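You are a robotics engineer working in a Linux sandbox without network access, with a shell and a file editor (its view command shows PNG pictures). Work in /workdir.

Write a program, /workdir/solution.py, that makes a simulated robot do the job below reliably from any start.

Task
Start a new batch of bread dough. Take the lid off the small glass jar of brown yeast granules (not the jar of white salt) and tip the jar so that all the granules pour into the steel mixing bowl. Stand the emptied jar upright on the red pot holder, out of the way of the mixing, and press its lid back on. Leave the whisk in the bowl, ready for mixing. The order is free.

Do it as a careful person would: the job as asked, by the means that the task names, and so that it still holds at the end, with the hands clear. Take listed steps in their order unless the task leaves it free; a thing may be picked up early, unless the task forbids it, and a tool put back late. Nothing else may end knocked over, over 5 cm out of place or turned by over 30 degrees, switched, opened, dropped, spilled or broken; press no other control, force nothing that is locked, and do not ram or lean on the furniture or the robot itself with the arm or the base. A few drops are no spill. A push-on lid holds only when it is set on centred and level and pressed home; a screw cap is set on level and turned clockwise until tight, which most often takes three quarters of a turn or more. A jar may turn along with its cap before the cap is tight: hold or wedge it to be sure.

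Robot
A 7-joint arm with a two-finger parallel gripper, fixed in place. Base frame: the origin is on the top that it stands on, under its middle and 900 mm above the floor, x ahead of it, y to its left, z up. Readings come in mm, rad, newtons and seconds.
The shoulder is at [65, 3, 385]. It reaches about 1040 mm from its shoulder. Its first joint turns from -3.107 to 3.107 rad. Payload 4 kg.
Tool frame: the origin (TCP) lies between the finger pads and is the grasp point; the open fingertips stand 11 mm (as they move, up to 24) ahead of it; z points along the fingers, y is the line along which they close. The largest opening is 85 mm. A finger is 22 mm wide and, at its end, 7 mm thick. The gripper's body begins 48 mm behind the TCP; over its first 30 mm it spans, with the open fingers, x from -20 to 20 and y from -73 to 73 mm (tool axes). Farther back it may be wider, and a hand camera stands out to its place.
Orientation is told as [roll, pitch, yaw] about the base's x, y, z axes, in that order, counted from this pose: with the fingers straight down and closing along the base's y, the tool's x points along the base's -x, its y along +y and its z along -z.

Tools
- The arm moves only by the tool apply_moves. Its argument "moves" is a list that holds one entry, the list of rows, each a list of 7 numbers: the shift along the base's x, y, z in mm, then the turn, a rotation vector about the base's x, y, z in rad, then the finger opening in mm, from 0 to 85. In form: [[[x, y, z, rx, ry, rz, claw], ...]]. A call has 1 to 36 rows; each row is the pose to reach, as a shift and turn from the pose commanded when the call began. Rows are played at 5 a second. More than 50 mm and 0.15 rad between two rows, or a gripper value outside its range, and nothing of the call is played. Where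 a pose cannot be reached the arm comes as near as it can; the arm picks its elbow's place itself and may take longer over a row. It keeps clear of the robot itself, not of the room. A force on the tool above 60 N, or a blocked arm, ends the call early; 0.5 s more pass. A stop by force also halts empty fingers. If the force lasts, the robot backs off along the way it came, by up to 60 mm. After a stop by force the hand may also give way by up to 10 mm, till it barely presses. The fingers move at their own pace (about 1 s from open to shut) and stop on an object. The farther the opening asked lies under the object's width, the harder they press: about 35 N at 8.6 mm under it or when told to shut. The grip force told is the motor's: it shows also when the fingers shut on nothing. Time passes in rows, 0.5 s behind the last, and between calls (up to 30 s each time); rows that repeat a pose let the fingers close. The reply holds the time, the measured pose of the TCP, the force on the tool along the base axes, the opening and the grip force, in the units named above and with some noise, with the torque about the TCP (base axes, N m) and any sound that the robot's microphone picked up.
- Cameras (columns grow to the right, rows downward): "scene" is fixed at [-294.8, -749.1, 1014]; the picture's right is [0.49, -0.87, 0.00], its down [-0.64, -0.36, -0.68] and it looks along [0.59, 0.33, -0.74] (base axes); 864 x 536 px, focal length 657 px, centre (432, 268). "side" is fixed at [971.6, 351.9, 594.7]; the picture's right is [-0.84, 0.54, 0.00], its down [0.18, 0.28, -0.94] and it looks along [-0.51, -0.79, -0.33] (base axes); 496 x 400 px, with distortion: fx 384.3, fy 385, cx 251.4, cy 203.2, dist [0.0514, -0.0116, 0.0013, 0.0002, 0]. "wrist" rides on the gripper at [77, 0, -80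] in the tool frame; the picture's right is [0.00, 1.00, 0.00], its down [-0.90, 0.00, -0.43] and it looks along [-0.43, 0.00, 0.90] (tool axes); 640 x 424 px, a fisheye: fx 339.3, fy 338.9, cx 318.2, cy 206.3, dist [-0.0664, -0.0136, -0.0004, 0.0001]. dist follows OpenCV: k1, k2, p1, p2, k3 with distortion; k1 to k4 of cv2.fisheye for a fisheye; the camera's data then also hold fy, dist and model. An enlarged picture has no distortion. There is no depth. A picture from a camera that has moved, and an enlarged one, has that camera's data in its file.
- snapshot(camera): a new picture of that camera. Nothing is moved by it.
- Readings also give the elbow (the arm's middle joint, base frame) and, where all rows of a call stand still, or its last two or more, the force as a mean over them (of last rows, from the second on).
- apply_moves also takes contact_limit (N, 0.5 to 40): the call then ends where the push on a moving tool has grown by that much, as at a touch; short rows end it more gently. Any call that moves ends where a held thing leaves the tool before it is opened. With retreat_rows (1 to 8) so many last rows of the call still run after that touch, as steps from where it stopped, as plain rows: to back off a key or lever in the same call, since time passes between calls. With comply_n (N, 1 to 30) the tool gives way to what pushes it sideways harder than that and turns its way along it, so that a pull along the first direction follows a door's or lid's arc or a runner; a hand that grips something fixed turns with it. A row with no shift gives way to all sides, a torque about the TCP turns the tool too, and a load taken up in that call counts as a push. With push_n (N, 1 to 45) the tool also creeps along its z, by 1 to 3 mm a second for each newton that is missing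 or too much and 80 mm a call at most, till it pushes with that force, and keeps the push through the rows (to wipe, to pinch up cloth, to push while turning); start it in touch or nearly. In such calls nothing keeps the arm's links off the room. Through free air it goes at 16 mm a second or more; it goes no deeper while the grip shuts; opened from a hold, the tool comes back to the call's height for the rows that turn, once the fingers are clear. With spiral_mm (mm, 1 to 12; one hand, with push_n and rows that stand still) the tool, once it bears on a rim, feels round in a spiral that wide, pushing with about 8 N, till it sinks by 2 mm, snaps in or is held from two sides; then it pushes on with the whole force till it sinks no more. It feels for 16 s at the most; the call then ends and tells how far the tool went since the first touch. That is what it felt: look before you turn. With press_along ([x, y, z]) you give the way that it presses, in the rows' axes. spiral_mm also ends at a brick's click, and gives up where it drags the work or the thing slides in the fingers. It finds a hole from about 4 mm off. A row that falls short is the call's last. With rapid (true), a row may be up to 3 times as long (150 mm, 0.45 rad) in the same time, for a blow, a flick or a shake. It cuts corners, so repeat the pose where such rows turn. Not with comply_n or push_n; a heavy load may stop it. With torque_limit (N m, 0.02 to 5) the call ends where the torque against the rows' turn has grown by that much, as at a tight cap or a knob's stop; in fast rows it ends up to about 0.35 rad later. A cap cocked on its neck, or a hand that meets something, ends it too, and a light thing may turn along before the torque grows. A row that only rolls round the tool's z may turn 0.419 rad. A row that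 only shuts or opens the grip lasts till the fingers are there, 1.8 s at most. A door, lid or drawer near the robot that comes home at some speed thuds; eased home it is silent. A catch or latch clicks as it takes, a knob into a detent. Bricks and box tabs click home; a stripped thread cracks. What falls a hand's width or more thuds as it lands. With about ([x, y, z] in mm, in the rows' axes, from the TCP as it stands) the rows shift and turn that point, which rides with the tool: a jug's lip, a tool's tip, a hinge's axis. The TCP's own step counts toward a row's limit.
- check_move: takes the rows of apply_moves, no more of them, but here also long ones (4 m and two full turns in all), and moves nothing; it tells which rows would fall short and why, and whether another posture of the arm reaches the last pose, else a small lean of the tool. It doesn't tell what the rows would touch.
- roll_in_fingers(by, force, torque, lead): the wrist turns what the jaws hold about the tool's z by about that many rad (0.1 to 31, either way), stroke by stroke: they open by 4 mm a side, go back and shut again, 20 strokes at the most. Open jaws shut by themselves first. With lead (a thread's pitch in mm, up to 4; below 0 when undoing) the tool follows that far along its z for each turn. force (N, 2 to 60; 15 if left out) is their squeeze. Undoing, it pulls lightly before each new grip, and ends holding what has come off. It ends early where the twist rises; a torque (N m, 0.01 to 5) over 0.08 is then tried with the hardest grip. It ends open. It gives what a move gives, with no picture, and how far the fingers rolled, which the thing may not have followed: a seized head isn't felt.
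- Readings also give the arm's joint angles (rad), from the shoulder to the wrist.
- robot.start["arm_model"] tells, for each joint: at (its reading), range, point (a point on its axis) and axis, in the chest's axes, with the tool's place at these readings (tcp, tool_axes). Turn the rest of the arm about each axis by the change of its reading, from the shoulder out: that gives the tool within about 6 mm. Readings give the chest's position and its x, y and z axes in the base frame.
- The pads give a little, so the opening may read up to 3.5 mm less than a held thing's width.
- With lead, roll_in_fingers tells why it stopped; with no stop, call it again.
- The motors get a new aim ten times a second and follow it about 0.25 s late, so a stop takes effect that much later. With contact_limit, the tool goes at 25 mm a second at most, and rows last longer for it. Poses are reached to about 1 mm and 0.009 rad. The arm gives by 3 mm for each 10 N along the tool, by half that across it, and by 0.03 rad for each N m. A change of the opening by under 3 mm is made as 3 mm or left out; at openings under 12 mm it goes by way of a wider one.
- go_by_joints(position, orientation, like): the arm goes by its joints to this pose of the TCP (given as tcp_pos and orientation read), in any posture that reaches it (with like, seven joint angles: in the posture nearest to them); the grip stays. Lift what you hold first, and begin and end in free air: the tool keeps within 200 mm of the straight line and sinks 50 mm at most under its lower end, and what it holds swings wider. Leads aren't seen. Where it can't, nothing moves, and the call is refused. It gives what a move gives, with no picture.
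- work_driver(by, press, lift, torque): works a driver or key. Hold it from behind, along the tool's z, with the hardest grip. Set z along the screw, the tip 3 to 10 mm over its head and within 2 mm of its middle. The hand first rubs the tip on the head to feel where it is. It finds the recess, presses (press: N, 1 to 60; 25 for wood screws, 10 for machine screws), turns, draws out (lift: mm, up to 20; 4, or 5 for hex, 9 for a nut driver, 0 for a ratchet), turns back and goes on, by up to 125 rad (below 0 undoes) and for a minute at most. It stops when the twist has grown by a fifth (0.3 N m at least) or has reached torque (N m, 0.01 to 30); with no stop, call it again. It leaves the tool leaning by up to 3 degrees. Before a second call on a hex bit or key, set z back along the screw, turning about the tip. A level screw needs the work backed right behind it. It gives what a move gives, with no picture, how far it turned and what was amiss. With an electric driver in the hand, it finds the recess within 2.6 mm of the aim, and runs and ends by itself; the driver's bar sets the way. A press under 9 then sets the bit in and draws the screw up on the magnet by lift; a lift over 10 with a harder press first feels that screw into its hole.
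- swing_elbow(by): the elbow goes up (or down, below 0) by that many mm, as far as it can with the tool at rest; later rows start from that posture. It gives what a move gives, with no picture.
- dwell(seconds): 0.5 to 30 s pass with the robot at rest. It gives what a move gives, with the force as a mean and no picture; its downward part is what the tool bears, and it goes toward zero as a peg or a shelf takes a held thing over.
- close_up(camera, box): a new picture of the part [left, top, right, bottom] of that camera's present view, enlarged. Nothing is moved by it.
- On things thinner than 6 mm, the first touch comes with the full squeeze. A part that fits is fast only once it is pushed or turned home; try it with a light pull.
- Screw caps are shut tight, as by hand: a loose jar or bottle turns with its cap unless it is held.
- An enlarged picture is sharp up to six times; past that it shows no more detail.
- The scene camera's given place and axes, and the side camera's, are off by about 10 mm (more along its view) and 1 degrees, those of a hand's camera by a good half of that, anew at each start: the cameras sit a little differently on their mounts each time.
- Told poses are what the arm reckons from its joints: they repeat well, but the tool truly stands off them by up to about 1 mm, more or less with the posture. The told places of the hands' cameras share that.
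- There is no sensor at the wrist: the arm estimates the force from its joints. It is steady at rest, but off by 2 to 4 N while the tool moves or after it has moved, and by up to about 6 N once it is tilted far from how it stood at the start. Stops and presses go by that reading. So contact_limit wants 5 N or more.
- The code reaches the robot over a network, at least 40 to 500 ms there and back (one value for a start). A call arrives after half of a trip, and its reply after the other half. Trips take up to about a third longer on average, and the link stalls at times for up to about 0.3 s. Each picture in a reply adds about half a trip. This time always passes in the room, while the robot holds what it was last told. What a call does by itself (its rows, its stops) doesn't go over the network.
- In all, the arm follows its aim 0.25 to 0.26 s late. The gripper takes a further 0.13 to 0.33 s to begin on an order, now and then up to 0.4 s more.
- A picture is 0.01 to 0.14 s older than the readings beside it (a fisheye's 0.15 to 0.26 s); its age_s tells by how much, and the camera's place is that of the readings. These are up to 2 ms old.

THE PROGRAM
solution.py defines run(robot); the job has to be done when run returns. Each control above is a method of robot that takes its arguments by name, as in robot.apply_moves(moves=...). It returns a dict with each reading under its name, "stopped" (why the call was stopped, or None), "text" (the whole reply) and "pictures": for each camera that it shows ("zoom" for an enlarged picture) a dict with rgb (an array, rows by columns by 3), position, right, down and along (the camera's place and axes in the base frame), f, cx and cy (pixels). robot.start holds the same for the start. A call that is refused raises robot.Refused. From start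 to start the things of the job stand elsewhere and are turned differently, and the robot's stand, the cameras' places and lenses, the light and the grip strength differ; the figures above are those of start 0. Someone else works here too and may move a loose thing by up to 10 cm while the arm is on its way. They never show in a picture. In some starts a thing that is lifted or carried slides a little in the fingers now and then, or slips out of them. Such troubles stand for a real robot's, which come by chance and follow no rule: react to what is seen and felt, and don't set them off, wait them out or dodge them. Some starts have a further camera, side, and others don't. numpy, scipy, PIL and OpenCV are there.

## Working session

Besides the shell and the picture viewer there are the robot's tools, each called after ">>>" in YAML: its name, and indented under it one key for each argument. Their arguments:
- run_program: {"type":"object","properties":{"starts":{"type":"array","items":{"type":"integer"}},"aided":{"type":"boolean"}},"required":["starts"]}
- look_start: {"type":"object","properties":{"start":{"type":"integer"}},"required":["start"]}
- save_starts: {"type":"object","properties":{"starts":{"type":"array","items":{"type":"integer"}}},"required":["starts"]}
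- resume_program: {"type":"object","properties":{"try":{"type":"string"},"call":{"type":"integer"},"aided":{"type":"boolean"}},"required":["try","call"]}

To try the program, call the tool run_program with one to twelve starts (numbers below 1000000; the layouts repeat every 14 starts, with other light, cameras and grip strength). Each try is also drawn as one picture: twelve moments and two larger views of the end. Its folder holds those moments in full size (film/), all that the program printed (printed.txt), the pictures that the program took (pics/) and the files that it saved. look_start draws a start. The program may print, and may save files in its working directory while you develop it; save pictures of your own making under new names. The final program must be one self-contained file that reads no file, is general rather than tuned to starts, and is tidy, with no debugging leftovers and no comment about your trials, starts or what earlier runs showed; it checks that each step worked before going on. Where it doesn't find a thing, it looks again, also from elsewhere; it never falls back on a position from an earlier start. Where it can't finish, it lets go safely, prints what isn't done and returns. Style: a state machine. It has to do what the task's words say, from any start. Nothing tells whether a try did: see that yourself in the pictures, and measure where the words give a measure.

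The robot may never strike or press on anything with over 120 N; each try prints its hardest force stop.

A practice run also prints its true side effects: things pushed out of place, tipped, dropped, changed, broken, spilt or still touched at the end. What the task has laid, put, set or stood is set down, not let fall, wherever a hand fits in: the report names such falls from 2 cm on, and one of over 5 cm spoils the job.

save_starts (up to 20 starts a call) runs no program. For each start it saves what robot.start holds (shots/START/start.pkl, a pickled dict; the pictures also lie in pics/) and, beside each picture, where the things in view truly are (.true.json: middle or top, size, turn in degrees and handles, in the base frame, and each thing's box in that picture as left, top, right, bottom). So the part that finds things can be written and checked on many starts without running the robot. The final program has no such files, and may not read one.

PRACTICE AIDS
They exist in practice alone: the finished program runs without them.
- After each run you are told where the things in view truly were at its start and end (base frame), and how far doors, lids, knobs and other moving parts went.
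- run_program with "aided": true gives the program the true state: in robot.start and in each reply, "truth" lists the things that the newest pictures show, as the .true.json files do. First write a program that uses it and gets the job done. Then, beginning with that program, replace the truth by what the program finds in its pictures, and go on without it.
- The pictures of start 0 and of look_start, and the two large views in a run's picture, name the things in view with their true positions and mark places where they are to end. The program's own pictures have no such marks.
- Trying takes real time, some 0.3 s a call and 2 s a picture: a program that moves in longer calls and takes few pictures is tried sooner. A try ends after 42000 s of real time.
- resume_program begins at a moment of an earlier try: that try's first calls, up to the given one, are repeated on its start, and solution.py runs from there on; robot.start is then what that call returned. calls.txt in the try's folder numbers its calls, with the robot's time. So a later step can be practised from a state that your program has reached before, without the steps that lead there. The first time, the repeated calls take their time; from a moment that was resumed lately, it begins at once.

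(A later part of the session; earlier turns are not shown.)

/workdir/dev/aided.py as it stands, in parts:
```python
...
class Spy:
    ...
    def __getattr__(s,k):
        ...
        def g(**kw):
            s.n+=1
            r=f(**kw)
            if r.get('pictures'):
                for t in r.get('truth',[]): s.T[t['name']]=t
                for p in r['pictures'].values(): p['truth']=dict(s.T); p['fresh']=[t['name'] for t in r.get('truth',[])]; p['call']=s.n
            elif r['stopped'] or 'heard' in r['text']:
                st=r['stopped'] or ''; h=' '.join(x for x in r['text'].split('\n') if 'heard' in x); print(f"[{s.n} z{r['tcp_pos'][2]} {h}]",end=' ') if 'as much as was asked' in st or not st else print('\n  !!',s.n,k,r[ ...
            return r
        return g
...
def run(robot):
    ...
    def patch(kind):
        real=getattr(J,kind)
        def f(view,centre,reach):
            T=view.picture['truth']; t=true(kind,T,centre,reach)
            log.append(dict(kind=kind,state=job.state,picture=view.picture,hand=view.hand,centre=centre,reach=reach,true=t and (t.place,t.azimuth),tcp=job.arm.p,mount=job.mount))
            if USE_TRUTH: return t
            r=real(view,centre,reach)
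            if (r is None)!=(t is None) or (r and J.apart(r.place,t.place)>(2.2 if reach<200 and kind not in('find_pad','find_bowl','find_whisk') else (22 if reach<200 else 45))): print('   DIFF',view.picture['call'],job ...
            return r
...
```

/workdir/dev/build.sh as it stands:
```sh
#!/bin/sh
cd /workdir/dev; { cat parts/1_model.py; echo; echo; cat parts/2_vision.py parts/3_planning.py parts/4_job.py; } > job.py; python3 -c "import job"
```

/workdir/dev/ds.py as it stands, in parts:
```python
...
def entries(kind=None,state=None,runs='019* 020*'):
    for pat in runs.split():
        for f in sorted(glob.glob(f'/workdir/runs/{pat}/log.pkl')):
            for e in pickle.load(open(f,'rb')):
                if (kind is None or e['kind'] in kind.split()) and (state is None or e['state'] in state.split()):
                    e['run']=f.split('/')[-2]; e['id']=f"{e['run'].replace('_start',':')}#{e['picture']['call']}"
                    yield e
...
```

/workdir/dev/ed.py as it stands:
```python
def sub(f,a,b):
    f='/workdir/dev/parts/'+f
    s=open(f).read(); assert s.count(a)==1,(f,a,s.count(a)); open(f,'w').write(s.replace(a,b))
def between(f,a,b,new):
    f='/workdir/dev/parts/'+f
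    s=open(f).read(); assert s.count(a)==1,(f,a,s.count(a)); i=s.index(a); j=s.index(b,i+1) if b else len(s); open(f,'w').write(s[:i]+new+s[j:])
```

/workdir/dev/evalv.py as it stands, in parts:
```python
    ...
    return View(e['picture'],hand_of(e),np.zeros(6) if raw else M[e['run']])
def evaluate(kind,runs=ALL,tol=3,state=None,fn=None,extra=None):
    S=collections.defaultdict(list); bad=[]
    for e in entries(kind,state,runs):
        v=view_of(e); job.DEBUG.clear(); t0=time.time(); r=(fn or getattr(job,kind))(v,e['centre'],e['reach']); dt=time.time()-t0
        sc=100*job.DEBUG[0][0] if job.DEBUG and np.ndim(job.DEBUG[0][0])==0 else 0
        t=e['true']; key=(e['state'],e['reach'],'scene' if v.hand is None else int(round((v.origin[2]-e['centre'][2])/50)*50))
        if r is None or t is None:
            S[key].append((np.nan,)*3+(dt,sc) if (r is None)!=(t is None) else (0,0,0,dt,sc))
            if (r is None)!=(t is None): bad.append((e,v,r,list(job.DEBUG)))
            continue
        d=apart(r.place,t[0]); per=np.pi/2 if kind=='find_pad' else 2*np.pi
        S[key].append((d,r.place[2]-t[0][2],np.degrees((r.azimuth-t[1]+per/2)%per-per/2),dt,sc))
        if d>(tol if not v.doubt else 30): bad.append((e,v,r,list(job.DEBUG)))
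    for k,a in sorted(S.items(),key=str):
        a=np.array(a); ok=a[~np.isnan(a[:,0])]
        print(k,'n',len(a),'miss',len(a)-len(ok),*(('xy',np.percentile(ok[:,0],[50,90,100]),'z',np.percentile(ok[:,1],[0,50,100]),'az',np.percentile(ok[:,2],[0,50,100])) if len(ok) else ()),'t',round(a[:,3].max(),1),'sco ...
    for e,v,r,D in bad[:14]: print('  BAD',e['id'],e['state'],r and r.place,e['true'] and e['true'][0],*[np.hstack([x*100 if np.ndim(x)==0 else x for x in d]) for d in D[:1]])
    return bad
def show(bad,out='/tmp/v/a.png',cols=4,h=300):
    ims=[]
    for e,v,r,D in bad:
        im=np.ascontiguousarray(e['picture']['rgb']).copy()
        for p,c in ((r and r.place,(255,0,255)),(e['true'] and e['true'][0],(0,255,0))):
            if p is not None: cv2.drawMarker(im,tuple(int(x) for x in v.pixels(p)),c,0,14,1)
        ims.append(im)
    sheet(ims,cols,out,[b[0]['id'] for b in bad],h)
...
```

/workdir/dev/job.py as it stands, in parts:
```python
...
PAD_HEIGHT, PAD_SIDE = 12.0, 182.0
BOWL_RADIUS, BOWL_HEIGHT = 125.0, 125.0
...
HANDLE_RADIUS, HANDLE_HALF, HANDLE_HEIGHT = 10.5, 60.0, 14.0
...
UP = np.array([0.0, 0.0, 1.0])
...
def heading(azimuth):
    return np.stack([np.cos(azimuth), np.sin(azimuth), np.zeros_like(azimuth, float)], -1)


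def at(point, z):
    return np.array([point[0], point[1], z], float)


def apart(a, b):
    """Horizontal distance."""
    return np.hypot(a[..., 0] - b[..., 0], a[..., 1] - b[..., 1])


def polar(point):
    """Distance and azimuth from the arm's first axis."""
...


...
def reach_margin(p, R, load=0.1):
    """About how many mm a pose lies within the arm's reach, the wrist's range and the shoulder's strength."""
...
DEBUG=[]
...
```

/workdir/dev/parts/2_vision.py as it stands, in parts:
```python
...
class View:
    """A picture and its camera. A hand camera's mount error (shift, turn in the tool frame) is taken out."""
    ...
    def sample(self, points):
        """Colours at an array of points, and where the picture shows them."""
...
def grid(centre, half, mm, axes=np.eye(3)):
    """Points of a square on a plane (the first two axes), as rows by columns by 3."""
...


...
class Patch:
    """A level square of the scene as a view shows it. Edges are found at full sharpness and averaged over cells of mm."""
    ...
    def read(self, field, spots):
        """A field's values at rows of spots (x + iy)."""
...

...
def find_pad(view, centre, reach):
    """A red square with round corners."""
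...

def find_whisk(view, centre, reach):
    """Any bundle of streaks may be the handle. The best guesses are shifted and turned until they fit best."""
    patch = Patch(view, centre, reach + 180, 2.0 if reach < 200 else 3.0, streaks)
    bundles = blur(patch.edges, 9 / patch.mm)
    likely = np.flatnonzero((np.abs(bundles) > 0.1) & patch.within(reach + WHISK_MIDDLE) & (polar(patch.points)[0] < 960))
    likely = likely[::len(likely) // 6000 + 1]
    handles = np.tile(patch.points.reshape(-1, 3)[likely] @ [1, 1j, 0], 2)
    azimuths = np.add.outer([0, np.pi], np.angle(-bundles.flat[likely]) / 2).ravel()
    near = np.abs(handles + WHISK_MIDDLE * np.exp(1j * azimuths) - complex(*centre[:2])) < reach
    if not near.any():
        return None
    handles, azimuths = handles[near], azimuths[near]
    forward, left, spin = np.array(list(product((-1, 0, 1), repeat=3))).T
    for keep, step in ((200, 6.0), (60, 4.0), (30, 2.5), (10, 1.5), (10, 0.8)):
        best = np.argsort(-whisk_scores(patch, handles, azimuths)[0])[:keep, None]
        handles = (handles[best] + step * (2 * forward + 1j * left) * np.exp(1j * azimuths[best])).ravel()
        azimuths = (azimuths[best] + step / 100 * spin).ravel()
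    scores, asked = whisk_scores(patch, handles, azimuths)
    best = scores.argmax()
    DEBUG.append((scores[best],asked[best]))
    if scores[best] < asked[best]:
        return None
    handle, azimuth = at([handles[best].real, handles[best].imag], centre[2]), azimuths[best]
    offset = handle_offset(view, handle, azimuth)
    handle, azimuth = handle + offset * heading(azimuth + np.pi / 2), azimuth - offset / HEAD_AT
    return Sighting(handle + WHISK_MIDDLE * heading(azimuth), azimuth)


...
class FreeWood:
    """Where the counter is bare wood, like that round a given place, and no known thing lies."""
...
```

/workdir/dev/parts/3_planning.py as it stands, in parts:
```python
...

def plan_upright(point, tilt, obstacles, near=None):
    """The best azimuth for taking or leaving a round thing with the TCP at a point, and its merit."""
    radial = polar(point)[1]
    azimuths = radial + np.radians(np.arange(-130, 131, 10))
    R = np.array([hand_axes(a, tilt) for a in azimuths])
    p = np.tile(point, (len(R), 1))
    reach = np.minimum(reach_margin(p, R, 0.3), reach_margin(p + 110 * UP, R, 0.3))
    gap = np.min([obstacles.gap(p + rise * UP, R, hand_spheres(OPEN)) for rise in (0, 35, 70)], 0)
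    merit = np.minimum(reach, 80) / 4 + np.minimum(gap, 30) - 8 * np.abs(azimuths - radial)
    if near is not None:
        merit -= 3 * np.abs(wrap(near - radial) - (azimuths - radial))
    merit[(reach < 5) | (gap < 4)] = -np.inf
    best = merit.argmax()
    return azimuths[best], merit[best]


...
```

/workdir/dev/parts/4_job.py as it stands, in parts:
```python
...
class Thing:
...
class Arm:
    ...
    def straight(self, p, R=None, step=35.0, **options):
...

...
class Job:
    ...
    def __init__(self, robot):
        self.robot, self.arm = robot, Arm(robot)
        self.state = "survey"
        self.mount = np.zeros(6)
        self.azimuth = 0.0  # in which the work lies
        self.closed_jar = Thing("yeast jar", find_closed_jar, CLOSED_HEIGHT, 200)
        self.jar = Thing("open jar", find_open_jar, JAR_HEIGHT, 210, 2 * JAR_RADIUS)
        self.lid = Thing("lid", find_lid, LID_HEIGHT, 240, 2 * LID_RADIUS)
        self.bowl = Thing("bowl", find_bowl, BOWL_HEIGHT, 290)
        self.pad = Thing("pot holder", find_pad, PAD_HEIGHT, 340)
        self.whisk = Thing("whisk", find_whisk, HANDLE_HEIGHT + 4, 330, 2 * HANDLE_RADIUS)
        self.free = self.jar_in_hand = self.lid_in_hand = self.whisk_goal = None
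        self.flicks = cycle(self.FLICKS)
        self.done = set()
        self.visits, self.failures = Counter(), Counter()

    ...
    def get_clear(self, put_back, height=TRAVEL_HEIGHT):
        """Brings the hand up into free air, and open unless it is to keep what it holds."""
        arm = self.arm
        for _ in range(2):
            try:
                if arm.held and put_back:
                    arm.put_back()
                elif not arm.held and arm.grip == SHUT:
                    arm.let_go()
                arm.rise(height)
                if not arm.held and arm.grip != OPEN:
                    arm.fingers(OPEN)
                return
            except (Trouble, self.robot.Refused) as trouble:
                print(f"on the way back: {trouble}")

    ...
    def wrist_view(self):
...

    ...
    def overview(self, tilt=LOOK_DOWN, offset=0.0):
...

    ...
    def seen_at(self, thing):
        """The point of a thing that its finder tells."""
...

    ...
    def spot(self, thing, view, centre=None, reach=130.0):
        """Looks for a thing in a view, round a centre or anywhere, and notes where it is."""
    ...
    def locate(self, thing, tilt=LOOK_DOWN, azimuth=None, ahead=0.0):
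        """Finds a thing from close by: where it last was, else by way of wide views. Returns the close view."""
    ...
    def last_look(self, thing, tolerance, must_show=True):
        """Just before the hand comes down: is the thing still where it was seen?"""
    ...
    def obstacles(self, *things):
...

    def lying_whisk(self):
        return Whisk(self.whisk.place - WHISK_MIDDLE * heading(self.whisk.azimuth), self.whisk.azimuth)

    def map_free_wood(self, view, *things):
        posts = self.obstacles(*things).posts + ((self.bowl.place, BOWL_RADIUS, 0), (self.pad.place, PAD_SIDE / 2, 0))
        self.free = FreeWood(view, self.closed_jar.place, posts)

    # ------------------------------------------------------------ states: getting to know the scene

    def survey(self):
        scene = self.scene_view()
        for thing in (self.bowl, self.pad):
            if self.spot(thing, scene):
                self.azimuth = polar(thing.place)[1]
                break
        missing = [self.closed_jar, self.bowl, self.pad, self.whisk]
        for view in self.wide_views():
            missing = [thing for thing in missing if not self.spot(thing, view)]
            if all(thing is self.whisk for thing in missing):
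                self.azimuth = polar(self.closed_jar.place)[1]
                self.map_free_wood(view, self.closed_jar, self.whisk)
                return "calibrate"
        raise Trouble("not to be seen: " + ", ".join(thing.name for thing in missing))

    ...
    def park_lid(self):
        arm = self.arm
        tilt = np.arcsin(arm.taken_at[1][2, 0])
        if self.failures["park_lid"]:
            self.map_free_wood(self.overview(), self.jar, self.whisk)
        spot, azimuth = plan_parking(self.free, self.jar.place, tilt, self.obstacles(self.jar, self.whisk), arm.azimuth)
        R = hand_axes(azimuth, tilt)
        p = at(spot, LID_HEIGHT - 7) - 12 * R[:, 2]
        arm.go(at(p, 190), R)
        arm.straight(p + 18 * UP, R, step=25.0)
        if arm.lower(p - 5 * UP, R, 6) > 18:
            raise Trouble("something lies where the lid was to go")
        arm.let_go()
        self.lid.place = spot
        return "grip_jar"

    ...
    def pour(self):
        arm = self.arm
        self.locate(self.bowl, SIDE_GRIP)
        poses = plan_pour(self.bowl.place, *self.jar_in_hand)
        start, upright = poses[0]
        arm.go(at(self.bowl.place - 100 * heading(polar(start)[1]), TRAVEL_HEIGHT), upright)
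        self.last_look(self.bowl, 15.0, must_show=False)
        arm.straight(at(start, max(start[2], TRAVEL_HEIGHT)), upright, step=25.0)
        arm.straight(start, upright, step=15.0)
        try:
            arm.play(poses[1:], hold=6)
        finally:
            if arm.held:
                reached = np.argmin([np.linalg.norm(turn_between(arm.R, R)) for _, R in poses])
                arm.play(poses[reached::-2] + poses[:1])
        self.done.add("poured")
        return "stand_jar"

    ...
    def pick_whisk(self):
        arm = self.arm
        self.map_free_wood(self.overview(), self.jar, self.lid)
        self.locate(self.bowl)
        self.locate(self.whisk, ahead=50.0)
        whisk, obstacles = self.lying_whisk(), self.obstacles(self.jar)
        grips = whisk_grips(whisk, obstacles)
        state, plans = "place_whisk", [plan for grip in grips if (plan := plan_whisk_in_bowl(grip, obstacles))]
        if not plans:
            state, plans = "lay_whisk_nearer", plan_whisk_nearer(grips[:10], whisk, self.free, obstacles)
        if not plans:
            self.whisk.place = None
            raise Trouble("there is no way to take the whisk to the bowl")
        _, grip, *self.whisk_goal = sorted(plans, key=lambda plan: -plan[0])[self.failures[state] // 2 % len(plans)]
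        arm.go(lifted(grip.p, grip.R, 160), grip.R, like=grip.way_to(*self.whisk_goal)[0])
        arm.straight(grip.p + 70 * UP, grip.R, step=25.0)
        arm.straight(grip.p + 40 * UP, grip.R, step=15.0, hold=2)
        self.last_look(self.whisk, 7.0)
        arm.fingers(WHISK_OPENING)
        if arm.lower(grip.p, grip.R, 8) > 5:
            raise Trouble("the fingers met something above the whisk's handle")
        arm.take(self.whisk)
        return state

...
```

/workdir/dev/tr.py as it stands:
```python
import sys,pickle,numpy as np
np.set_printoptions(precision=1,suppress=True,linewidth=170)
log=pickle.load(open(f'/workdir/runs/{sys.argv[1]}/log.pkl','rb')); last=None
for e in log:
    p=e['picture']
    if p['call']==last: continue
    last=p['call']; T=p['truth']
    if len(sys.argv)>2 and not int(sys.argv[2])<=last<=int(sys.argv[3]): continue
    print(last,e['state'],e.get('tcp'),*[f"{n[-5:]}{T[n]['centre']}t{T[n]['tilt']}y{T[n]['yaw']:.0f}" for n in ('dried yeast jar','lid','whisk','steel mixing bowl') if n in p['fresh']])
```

View /workdir/runs/029_start113/film.png

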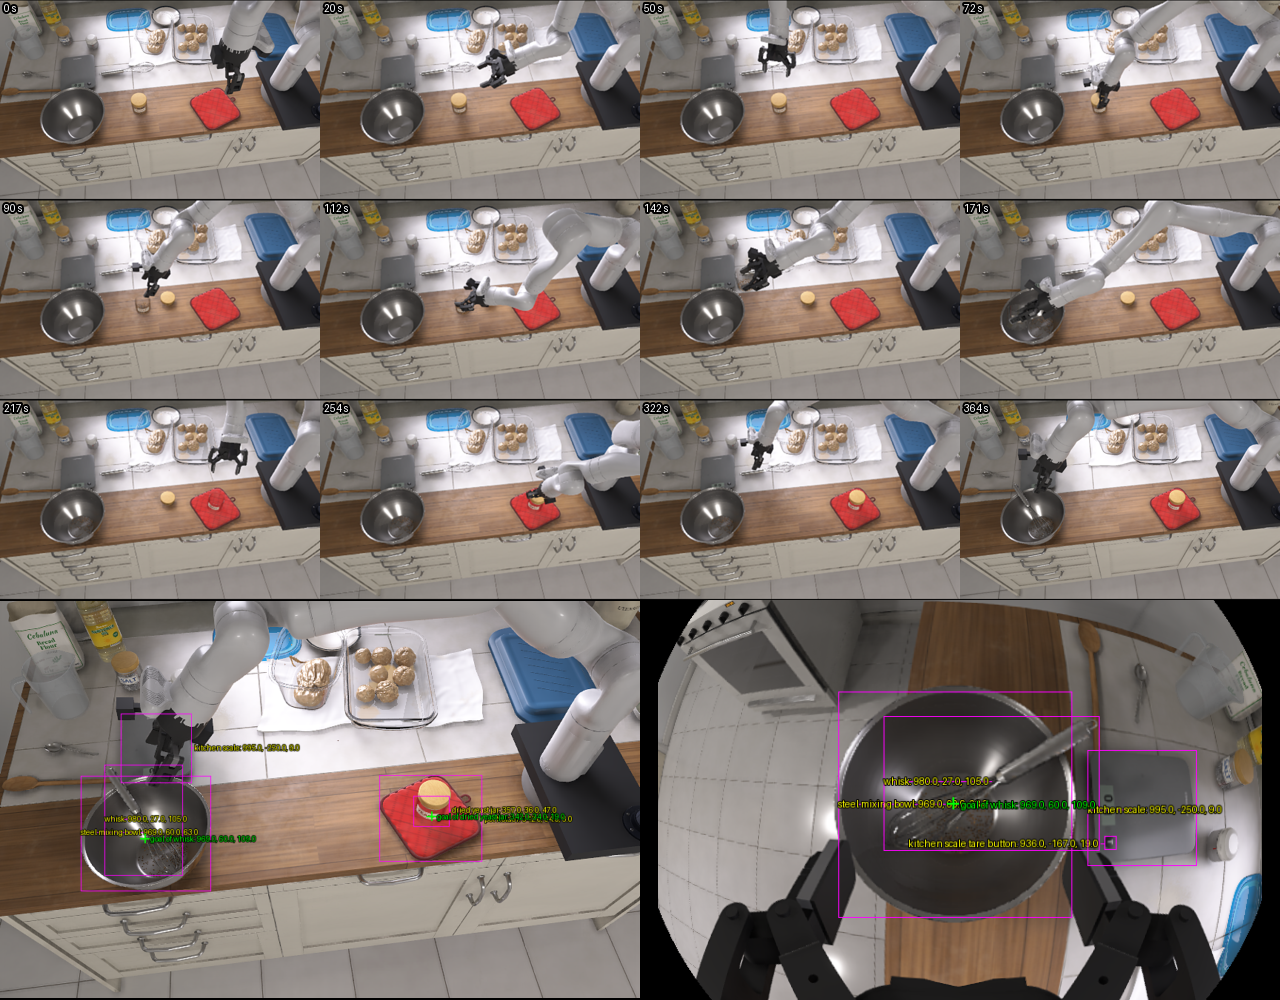

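```bash
cd /workdir; cat dev/ds.py dev/mont.py; ls runs/029_start113 runs/029_start113/pics | head -100; python3 dev/tr.py 029_start113 100 140; sed -n 108,138p runs/029_start113/calls.txt | cut -c1-200
```

```text
import pickle,glob,numpy as np,cv2,sys
sys.path.insert(0,'/workdir/dev')
np.set_printoptions(precision=1,suppress=True,linewidth=170)
def entries(kind=None,state=None,runs='019* 020*'):
    for pat in runs.split():
        for f in sorted(glob.glob(f'/workdir/runs/{pat}/log.pkl')):
            for e in pickle.load(open(f,'rb')):
                if (kind is None or e['kind'] in kind.split()) and (state is None or e['state'] in state.split()):
                    e['run']=f.split('/')[-2]; e['id']=f"{e['run'].replace('_start',':')}#{e['picture']['call']}"
                    yield e
def sheet(ims,cols,out,labels=None,h=None):
    tiles=[]
    for i,im in enumerate(ims):
        im=np.clip(im,0,255).astype(np.uint8)
        if im.ndim==2: im=np.dstack([im]*3)
        if h: s=h/im.shape[0]; im=cv2.resize(im,None,fx=s,fy=s,interpolation=cv2.INTER_AREA if s<1 else cv2.INTER_CUBIC)
        im=np.ascontiguousarray(im)
        if labels: cv2.putText(im,labels[i],(3,12),0,0.4,(0,255,0),1)
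        tiles.append(im)
    H=max(t.shape[0] for t in tiles); tiles=[np.pad(t,((0,H-t.shape[0]),(0,0),(0,0))) for t in tiles]
    rows=[np.hstack(tiles[i:i+cols]) for i in range(0,len(tiles),cols)]; W=max(r.shape[1] for r in rows)
    cv2.imwrite(out,np.vstack([np.pad(r,((0,0),(0,W-r.shape[1]),(0,0))) for r in rows])[...,::-1])
ALL='019* 020* 024* 027* 028*'
def hand_of(e):
    if 'hand' in e: return e['hand']
    if e['picture'].get('model')!='fisheye' and e['picture']['rgb'].shape[1]!=640: return None
    if 'tcp' not in e:
        return (np.array(e['picture']['position'])-e['tool']@np.array([77,0,-80.]),e['tool'],85.)
    return e['tcp'],e['tool'],{'pour':68,'stand_jar':68,'set_lid':69,'place_whisk':21}.get(e['state'],85.)
import sys,cv2,numpy as np
# mont.py out cols height files...
out,cols,h=sys.argv[1],int(sys.argv[2]),int(sys.argv[3])
ims=[]
for f in sys.argv[4:]:
    im=cv2.imread(f); s=h/im.shape[0]; im=cv2.resize(im,None,fx=s,fy=s,interpolation=cv2.INTER_AREA if s<1 else cv2.INTER_CUBIC)
    cv2.putText(im,'/'.join(f.replace('/pics','').split('/')[-2:])[:-4],(3,13),0,0.45,(0,255,0),1); ims.append(im)
rows=[ims[i:i+cols] for i in range(0,len(ims),cols)]
rows=[np.hstack(r) for r in rows]; W=max(r.shape[1] for r in rows)
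cv2.imwrite(out,np.vstack([np.pad(r,((0,0),(0,W-r.shape[1]),(0,0))) for r in rows]))
runs/029_start113:
calls.txt
film
film.png
log.pkl
pics
printed.txt
solution.py

runs/029_start113/pics:
000_scene.json
000_scene.png
000_side.json
000_side.png
000_wrist.json
000_wrist.png
001_scene.json
001_scene.png
005_wrist.json
005_wrist.png
009_wrist.json
009_wrist.png
011_wrist.json
011_wrist.png
012_zoom.json
012_zoom.png
018_wrist.json
018_wrist.png
019_zoom.json
019_zoom.png
024_wrist.json
024_wrist.png
025_zoom.json
025_zoom.png
029_wrist.json
029_wrist.png
030_zoom.json
030_zoom.png
035_wrist.json
035_wrist.png
041_wrist.json
041_wrist.png
058_wrist.json
058_wrist.png
060_wrist.json
060_wrist.png
066_wrist.json
066_wrist.png
078_wrist.json
078_wrist.png
084_wrist.json
084_wrist.png
093_wrist.json
093_wrist.png
095_wrist.json
095_wrist.png
111_wrist.json
111_wrist.png
115_wrist.json
115_wrist.png
125_wrist.json
125_wrist.png
126_zoom.json
126_zoom.png
131_wrist.json
131_wrist.png
134_wrist.json
134_wrist.png
142_wrist.json
142_wrist.png
143_zoom.json
143_zoom.png
151_wrist.json
151_wrist.png
152_zoom.json
152_zoom.png
163_wrist.json
163_wrist.png
174_wrist.json
174_wrist.png
177_wrist.json
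177_wrist.png
180_wrist.json
180_wrist.png
186_wrist.json
186_wrist.png
195_wrist.json
195_wrist.png
207_wrist.json
207_wrist.png
100 check_jar [345.6   3.4 190.9] t jar[357.0, 36.0, 48.0]t1y143 lid[565.0, -36.0, 13.0]t0y176 whisk[745.0, -230.0, 27.0]t0y180  bowl[971.0, 57.0, 63.0]t0y-179
101 check_jar None t jar[357.0, 36.0, 48.0]t1y143 lid[565.0, -36.0, 13.0]t0y176 whisk[745.0, -230.0, 27.0]t0y180  bowl[971.0, 57.0, 63.0]t0y-179
105 fetch_lid [529.7 -33.1 160.7] t jar[357.0, 36.0, 48.0]t1y143 lid[565.0, -36.0, 13.0]t0y176 whisk[745.0, -230.0, 27.0]t0y180  bowl[971.0, 57.0, 63.0]t0y-179
108 fetch_lid [565.2 -37.6  56.5] t jar[357.0, 36.0, 48.0]t1y143 lid[565.0, -36.0, 13.0]t0y176 whisk[745.0, -230.0, 27.0]t0y180  bowl[971.0, 57.0, 63.0]t0y-179
115 set_lid [347.  124.1 190.1] t jar[357.0, 36.0, 48.0]t1y143 lid[347.0, 124.0, 169.0]t1y105 whisk[745.0, -230.0, 27.0]t0y180  bowl[971.0, 57.0, 63.0]t0y-179
116 set_lid [347.  124.1 190.1] t jar[357.0, 36.0, 48.0]t1y143 lid[347.0, 124.0, 169.0]t1y105 whisk[745.0, -230.0, 27.0]t0y180  bowl[971.0, 57.0, 63.0]t0y-179
115 set_lid [347.  124.1 190.1] t jar[357.0, 36.0, 48.0]t1y143 lid[347.0, 124.0, 169.0]t1y105 whisk[745.0, -230.0, 27.0]t0y180  bowl[971.0, 57.0, 63.0]t0y-179
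123 set_lid [345.6 127.  190.1] t jar[357.0, 35.0, 47.0]t1y143 lid[345.0, 127.0, 162.0]t1y108 whisk[745.0, -230.0, 27.0]t0y180  bowl[971.0, 57.0, 63.0]t0y-179
124 set_lid [345.6 127.  190.1] t jar[357.0, 35.0, 47.0]t1y143 lid[345.0, 127.0, 162.0]t1y108 whisk[745.0, -230.0, 27.0]t0y180  bowl[971.0, 57.0, 63.0]t0y-179
123 set_lid [345.6 127.  190.1] t jar[357.0, 35.0, 47.0]t1y143 lid[345.0, 127.0, 162.0]t1y108 whisk[745.0, -230.0, 27.0]t0y180  bowl[971.0, 57.0, 63.0]t0y-179
133 inspect_lid [347.4   2.4 196.4] t jar[357.0, 36.0, 47.0]t1y143 lid[357.0, 35.0, 89.0]t1y113 whisk[745.0, -230.0, 27.0]t0y180  bowl[971.0, 57.0, 63.0]t0y-179
108 234.6 s snapshot
109 236.8 s apply_moves
110 239.0 s apply_moves
111 240.5 s apply_moves
112 242.1 s apply_moves
113 246.0 s apply_moves
114 247.5 s apply_moves
115 247.8 s snapshot
116 248.5 s close_up
117 250.6 s apply_moves
118 252.4 s apply_moves
119 253.9 s apply_moves
120 255.4 s apply_moves
121 256.6 s apply_moves
122 258.5 s apply_moves
123 258.7 s snapshot
124 259.4 s close_up
125 261.6 s apply_moves
126 263.3 s apply_moves
127 265.2 s apply_moves
128 266.9 s apply_moves
129 268.9 s apply_moves
130 270.2 s apply_moves
131 282.3 s go_by_joints
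132 283.8 s apply_moves
133 284.1 s snapshot
134 286.2 s apply_moves
135 288.8 s apply_moves
136 289.7 s apply_moves
137 292.0 s apply_moves
138 293.4 s apply_moves
```

```bash
cd /workdir/dev; cat > /tmp/t.py <<'EOF'
from evalv import *
bad=[]
for e in entries('find_whisk',None,'029_start115'):
    v=View(e['picture'],e['hand'],e['mount']); job.DEBUG.clear(); r=find_whisk(v,e['centre'],e['reach']); print(e['id'],e['reach'],r,job.DEBUG); bad.append((e,v,r,0))
for e in entries('find_pad','survey','029_start114'):
    v=View(e['picture'],e['hand'],e['mount']); job.DEBUG.clear(); r=find_pad(v,e['centre'],e['reach']); print(e['id'],e['reach'],r,job.DEBUG); bad.append((e,v,r,0))
show(bad[:3]+bad[-3:],cols=3,h=400)
EOF
mkdir -p /tmp/v; export PYTHONPATH=.:$PYTHONPATH; python3 /tmp/t.py
```

```text
029:115#4 750.0 Sighting(place=array([989.6, 133.9,  18. ]), azimuth=np.float64(-0.10224003023367662)) [(np.float64(1.452248590080361), np.float64(1.2000000000000002))]
029:115#128 130.0 Sighting(place=array([873.2, 116.8,  18. ]), azimuth=np.float64(3.169072117837998)) [(np.float64(1.3045388538139406), np.float64(1.1996614575386049))]
029:115#130 130.0 Sighting(place=array([857.4, 115.9,  18. ]), azimuth=np.float64(3.168353956377317)) [(np.float64(1.355335135606823), np.float64(1.2000000000000002))]
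029:115#139 750.0 Sighting(place=array([ 721.5, -230.1,   18. ]), azimuth=np.float64(3.14779448154076)) [(np.float64(1.5367930915765824), np.float64(0.9661914080381394))]
029:115#142 130.0 Sighting(place=array([ 711.5, -229.9,   18. ]), azimuth=np.float64(3.1519295310026005)) [(np.float64(2.305579477682133), np.float64(1.2000000000000002))]
029:115#147 45.0 Sighting(place=array([ 709.7, -228. ,   18. ]), azimuth=np.float64(3.1480233242535074)) [(np.float64(1.1799820284386793), np.float64(0.8))]
029:114#4 750.0 None []
029:114#5 750.0 Sighting(place=array([233. ,  17.6,  12. ]), azimuth=np.float64(1.4835298641951802)) []
```

View /tmp/v/a.png

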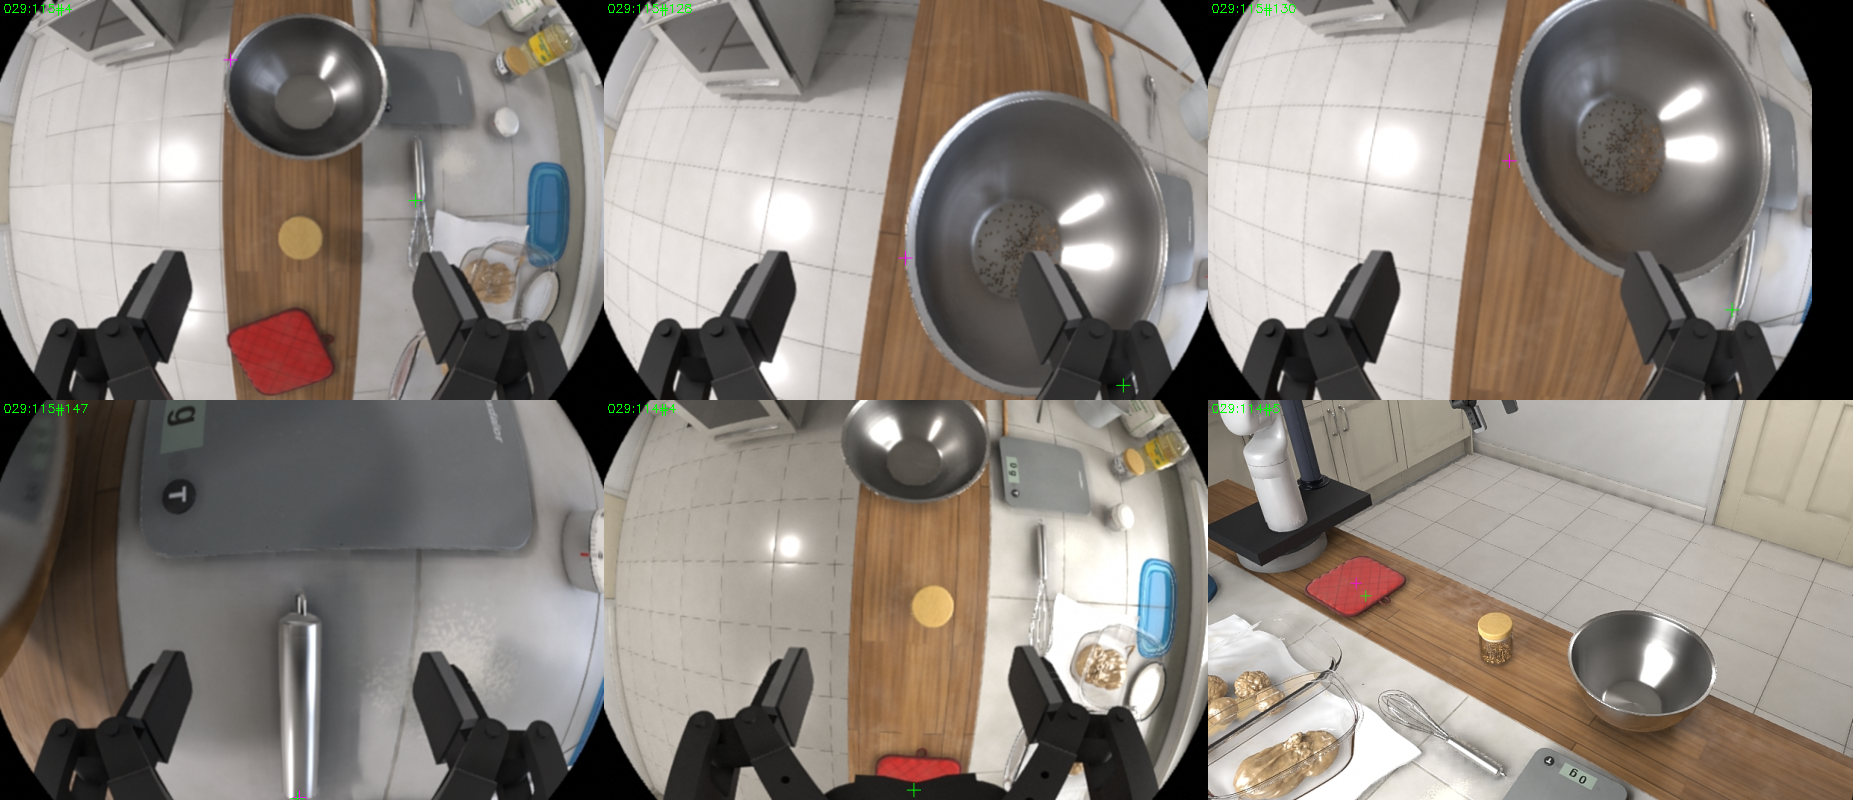

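```bash
cd /workdir/dev; cat > /tmp/t.py <<'EOF'
from ds import *
import os
n=0
for f in sorted(glob.glob('/workdir/runs/*/log.pkl')):
    log=pickle.load(open(f,'rb')); last={}; n+=1
    for e in log:
        T=e['picture']['truth']
        for name in ('steel mixing bowl','pot holder','whisk','dried yeast jar','lid'):
            if name not in e['picture']['fresh']: continue
            c=np.array(T[name]['centre'])
            if name in last and np.linalg.norm(c-last[name][0])>22 and abs(c[2]-last[name][0][2])<3 and c[2]<80:
                print(f.split('/')[-2],name,last[name][1],'->',e['state'],e['picture']['call'],last[name][0],c)
            last[name]=(c,(e['state'],e['picture']['call']))
print(n)
EOF
export PYTHONPATH=.:$PYTHONPATH; python3 /tmp/t.py
```

```text
020_start100 dried yeast jar ('grip_jar', 37) -> grip_jar 50 [688.  -1.  37.] [753. -50.  35.]
020_start104 whisk ('pick_whisk', 105) -> pick_whisk 127 [ 795. -230.   27.] [472.  89.  27.]
020_start105 whisk ('pick_whisk', 106) -> pick_whisk 128 [ 795. -230.   27.] [696.  17.  27.]
020_start105 steel mixing bowl ('place_whisk', 143) -> check_whisk 154 [1053.   31.   63.] [1103.   28.   63.]
020_start108 whisk ('pick_whisk', 108) -> pick_whisk 129 [ 745. -280.   27.] [517.  51.  27.]
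020_start110 whisk ('pick_whisk', 127) -> pick_whisk 146 [ 803. -388.   25.] [686. -19.  25.]
020_start98 whisk ('pick_whisk', 68) -> pick_whisk 88 [ 355. -704.   27.] [ 421. -339.   27.]
024_start104 whisk ('pick_whisk', 119) -> pick_whisk 139 [ 795. -230.   27.] [733.  15.  27.]
024_start105 whisk ('pick_whisk', 120) -> pick_whisk 140 [ 795. -230.   27.] [708.  16.  27.]
024_start98 whisk ('pick_whisk', 165) -> pick_whisk 186 [ 355. -704.   27.] [ 318. -353.   27.]
027_start104 whisk ('pick_whisk', 135) -> pick_whisk 155 [ 795. -230.   27.] [422.   9.  27.]
027_start112 lid ('fetch_lid', 94) -> inspect_lid 105 [ 561. -527.   13.] [ 327. -480.   13.]
027_start112 whisk ('pick_whisk', 154) -> pick_whisk 175 [ 355. -704.   27.] [ 330. -378.   27.]
027_start99 dried yeast jar ('grip_jar', 53) -> grip_jar 62 [689.   1.  37.] [722.  78.  35.]
028_start104 whisk ('pick_whisk', 128) -> pick_whisk 149 [ 795. -230.   27.] [734.  14.  27.]
028_start105 whisk ('pick_whisk', 132) -> pick_whisk 153 [ 795. -230.   27.] [731.  15.  27.]
40
```

```bash
cd /workdir/dev; cat > /tmp/e2.py <<'EOF'
from ed import *
sub('2_vision.py','''def find_whisk(view, centre, reach):
    """Any bundle of streaks may be the handle. The best guesses are shifted and turned until they fit best."""
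    patch = Patch(view, centre, reach + 180, 2.0 if reach < 200 else 3.0, streaks)
''','''def find_whisk(view, centre, reach, bowl):
    """Any bundle of streaks outside the bowl may be the handle. The best guesses are shifted and turned until they fit best."""
    patch = Patch(view, centre, reach + 180, 2.0 if reach < 200 else 3.0, streaks)
    if bowl is not None:
        at_rim = patch.points + (view.origin - patch.points) * (BOWL_HEIGHT - centre[2]) / (view.origin[2] - centre[2])
        patch.edges[apart(at_rim, bowl) < BOWL_RADIUS + 14] = 0
''')
sub('4_job.py','''Thing("whisk", find_whisk, HANDLE_HEIGHT + 4, 330, 2 * HANDLE_RADIUS)''',
'''Thing("whisk", lambda *where: find_whisk(*where, self.bowl.place), HANDLE_HEIGHT + 4, 330, 2 * HANDLE_RADIUS)''')
sub('4_job.py','''        missing = [self.closed_jar, self.bowl, self.pad, self.whisk]
''','''        missing = [self.closed_jar, self.bowl, self.pad]
''')
sub('4_job.py','''            if all(thing is self.whisk for thing in missing):
                self.azimuth = polar(self.closed_jar.place)[1]
                self.map_free_wood(view, self.closed_jar, self.whisk)
                return "calibrate"
''','''            if not missing:
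                self.azimuth = polar(self.closed_jar.place)[1]
                return "calibrate"
''')
sub('4_job.py','''        arm = self.arm
        self.locate(self.closed_jar)
        lid = self.seen_at(self.closed_jar)
        length''','''        arm = self.arm
        self.map_counter(self.closed_jar)
        self.locate(self.closed_jar)
        lid = self.seen_at(self.closed_jar)
        length''')
sub('4_job.py','''self.map_free_wood(self.overview(), self.jar, self.whisk)''','''self.map_counter(self.jar)''')
sub('4_job.py','''self.map_free_wood(self.overview(), self.jar, self.lid)''','''self.map_counter(self.jar, self.lid)''')
between('4_job.py','    def map_free_wood(','    # ------------------------------------------------------------ states: getting','''    def map_counter(self, *things):
        """From high up: where the large things lie, and where the wood is free of them and of the given ones."""
        view = self.overview()
        for thing in (self.bowl, self.pad):
            self.spot(thing, view, self.seen_at(thing))
        if self.whisk.place is None:
            self.spot(self.whisk, view)
        posts = self.obstacles(*things).posts + ((self.bowl.place, BOWL_RADIUS, 0), (self.pad.place, PAD_SIDE / 2, 0))
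        self.free = FreeWood(view, self.closed_jar.place, posts)

''')
sub('4_job.py','''        self.last_look(self.bowl, 15.0, must_show=False)
        arm.straight(p + 110 * UP, R, step=20.0)
''','''        above = arm.p
        arm.straight(above + shift_to_see(self.wrist_view(), self.seen_at(self.bowl)), R, hold=2)
        self.last_look(self.bowl, 15.0, must_show=False)
        arm.straight(above, R)
        arm.straight(p + 110 * UP, R, step=20.0)
''')
sub('3_planning.py','''def plan_upright(''','''def shift_to_see(view, bowl):
    """A short level shift of the hand that brings the bowl's rim into its camera's view."""
    p, R, _ = view.hand
    shifts = grid(np.zeros(3), 180, 20).reshape(-1, 3)
    shown = view.sample(bowl + BOWL_RADIUS * heading(np.linspace(0, 2 * np.pi, 36)) - shifts[:, None])[1].mean(1)
    allowed = (reach_margin(p + shifts, R) > 10) | ~shifts.any(1)
    return shifts[np.argmax(np.minimum(shown, 0.75) - apart(shifts, np.zeros(2)) / 1000 + allowed)]


def plan_upright(''')
EOF
export PYTHONPATH=.:$PYTHONPATH; python3 /tmp/e2.py; sh build.sh
python3 - <<'EOF'
s=open('/workdir/dev/aided.py').read()
s=s.replace("def f(view,centre,reach):","def f(view,centre,reach,*more):").replace("r=real(view,centre,reach)","r=real(view,centre,reach,*more)").replace("mount=job.mount))\n            if USE","mount=job.mount,more=more))\n            if USE")
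s=s.replace("if (r is None)!=(t is None) or (r and J.apart(r.place,t.place)>(2.2","if (r is None)!=(t is None) or (r and J.apart(r.place,t.place)>(30 if view.doubt and reach<200 else 3.5")
s=s.replace("print('   DIFF',view.picture['call'],job.state,kind,reach,r,t)","print('\\n   DIFF',view.picture['call'],job.state,kind,reach,r and r.place,t and t.place)").replace("else 45)","else 65)")
open('/workdir/dev/aided.py','w').write(s)
s=open('/workdir/dev/evalv.py').read()
s=s.replace("(v,e['centre'],e['reach']); dt","(v,e['centre'],e['reach'],*more(e)); dt").replace("def evaluate(","def more(e): return e.get('more') or ((at(e['picture']['truth']['steel mixing bowl']['centre'],125),) if e['kind']=='find_whisk' else ())\ndef evaluate(")
open('/workdir/dev/evalv.py','w').write(s)
EOF
cp aided.py ../solution.py
cat > /tmp/t.py <<'EOF'
from evalv import *
b=evaluate('find_whisk',runs='027* 028* 029*',tol=25)
EOF
python3 /tmp/t.py
```

```text
('pick_whisk', 130.0, 100) n 6 miss 0 xy [ 8.1 16.3 23. ] z [4. 4. 4.] az [-1.4  0.4  2.6] t 0.3 score [156.8 160.3 188.4]
('pick_whisk', 130.0, 150) n 11 miss 0 xy [ 4.4  8.3 10.5] z [4. 4. 4.] az [-0.3  0.6  1.6] t 0.3 score [100.6 110.2 139.7]
('pick_whisk', 130.0, 200) n 1 miss 0 xy [3.7 3.7 3.7] z [4. 4. 4.] az [0.4 0.4 0.4] t 0.2 score [97.9 97.9 97.9]
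('pick_whisk', 130.0, 350) n 33 miss 2 xy [ 4.5  8.8 10.5] z [4. 4. 4.] az [-0.9  0.6  1.9] t 0.3 score [ 68.4 142.9 231.9]
('pick_whisk', 45.0, 150) n 4 miss 0 xy [4.  6.4 7.1] z [4. 4. 4.] az [-0.   1.   2.5] t 0.2 score [118.  120.7 129.7]
('pick_whisk', 750.0, 600) n 1 miss 0 xy [16.7 16.7 16.7] z [4. 4. 4.] az [0.3 0.3 0.3] t 0.6 score [153.6 153.6 153.6]
('survey', 750.0, 600) n 19 miss 0 xy [14.8 22.1 30.3] z [4. 4. 4.] az [-1.4  0.9  3.2] t 0.8 score [105.7 136.  168.5]
  BAD 027:108#4 survey [ 781.  -262.5   18. ] [ 755. -278.   14.] [193.8 115. ]
  BAD 029:115#128 pick_whisk None [ 705. -227.   14.] [ 68.4 120. ]
  BAD 029:115#130 pick_whisk None [ 705. -227.   14.] [ 71.2 120. ]
```

```bash
cd /workdir/dev; sed -i 's/self.map_counter(self.closed_jar)/self.map_counter(self.closed_jar, self.whisk)/; s/self.map_counter(self.jar)$/self.map_counter(self.jar, self.whisk)/' parts/4_job.py; sh build.sh; grep -n "map_counter" job.py
```

```text
1103:    def map_counter(self, *things):
1152:        self.map_counter(self.closed_jar, self.whisk)
1176:            self.map_counter(self.jar, self.whisk)
1329:        self.map_counter(self.jar, self.lid)
```

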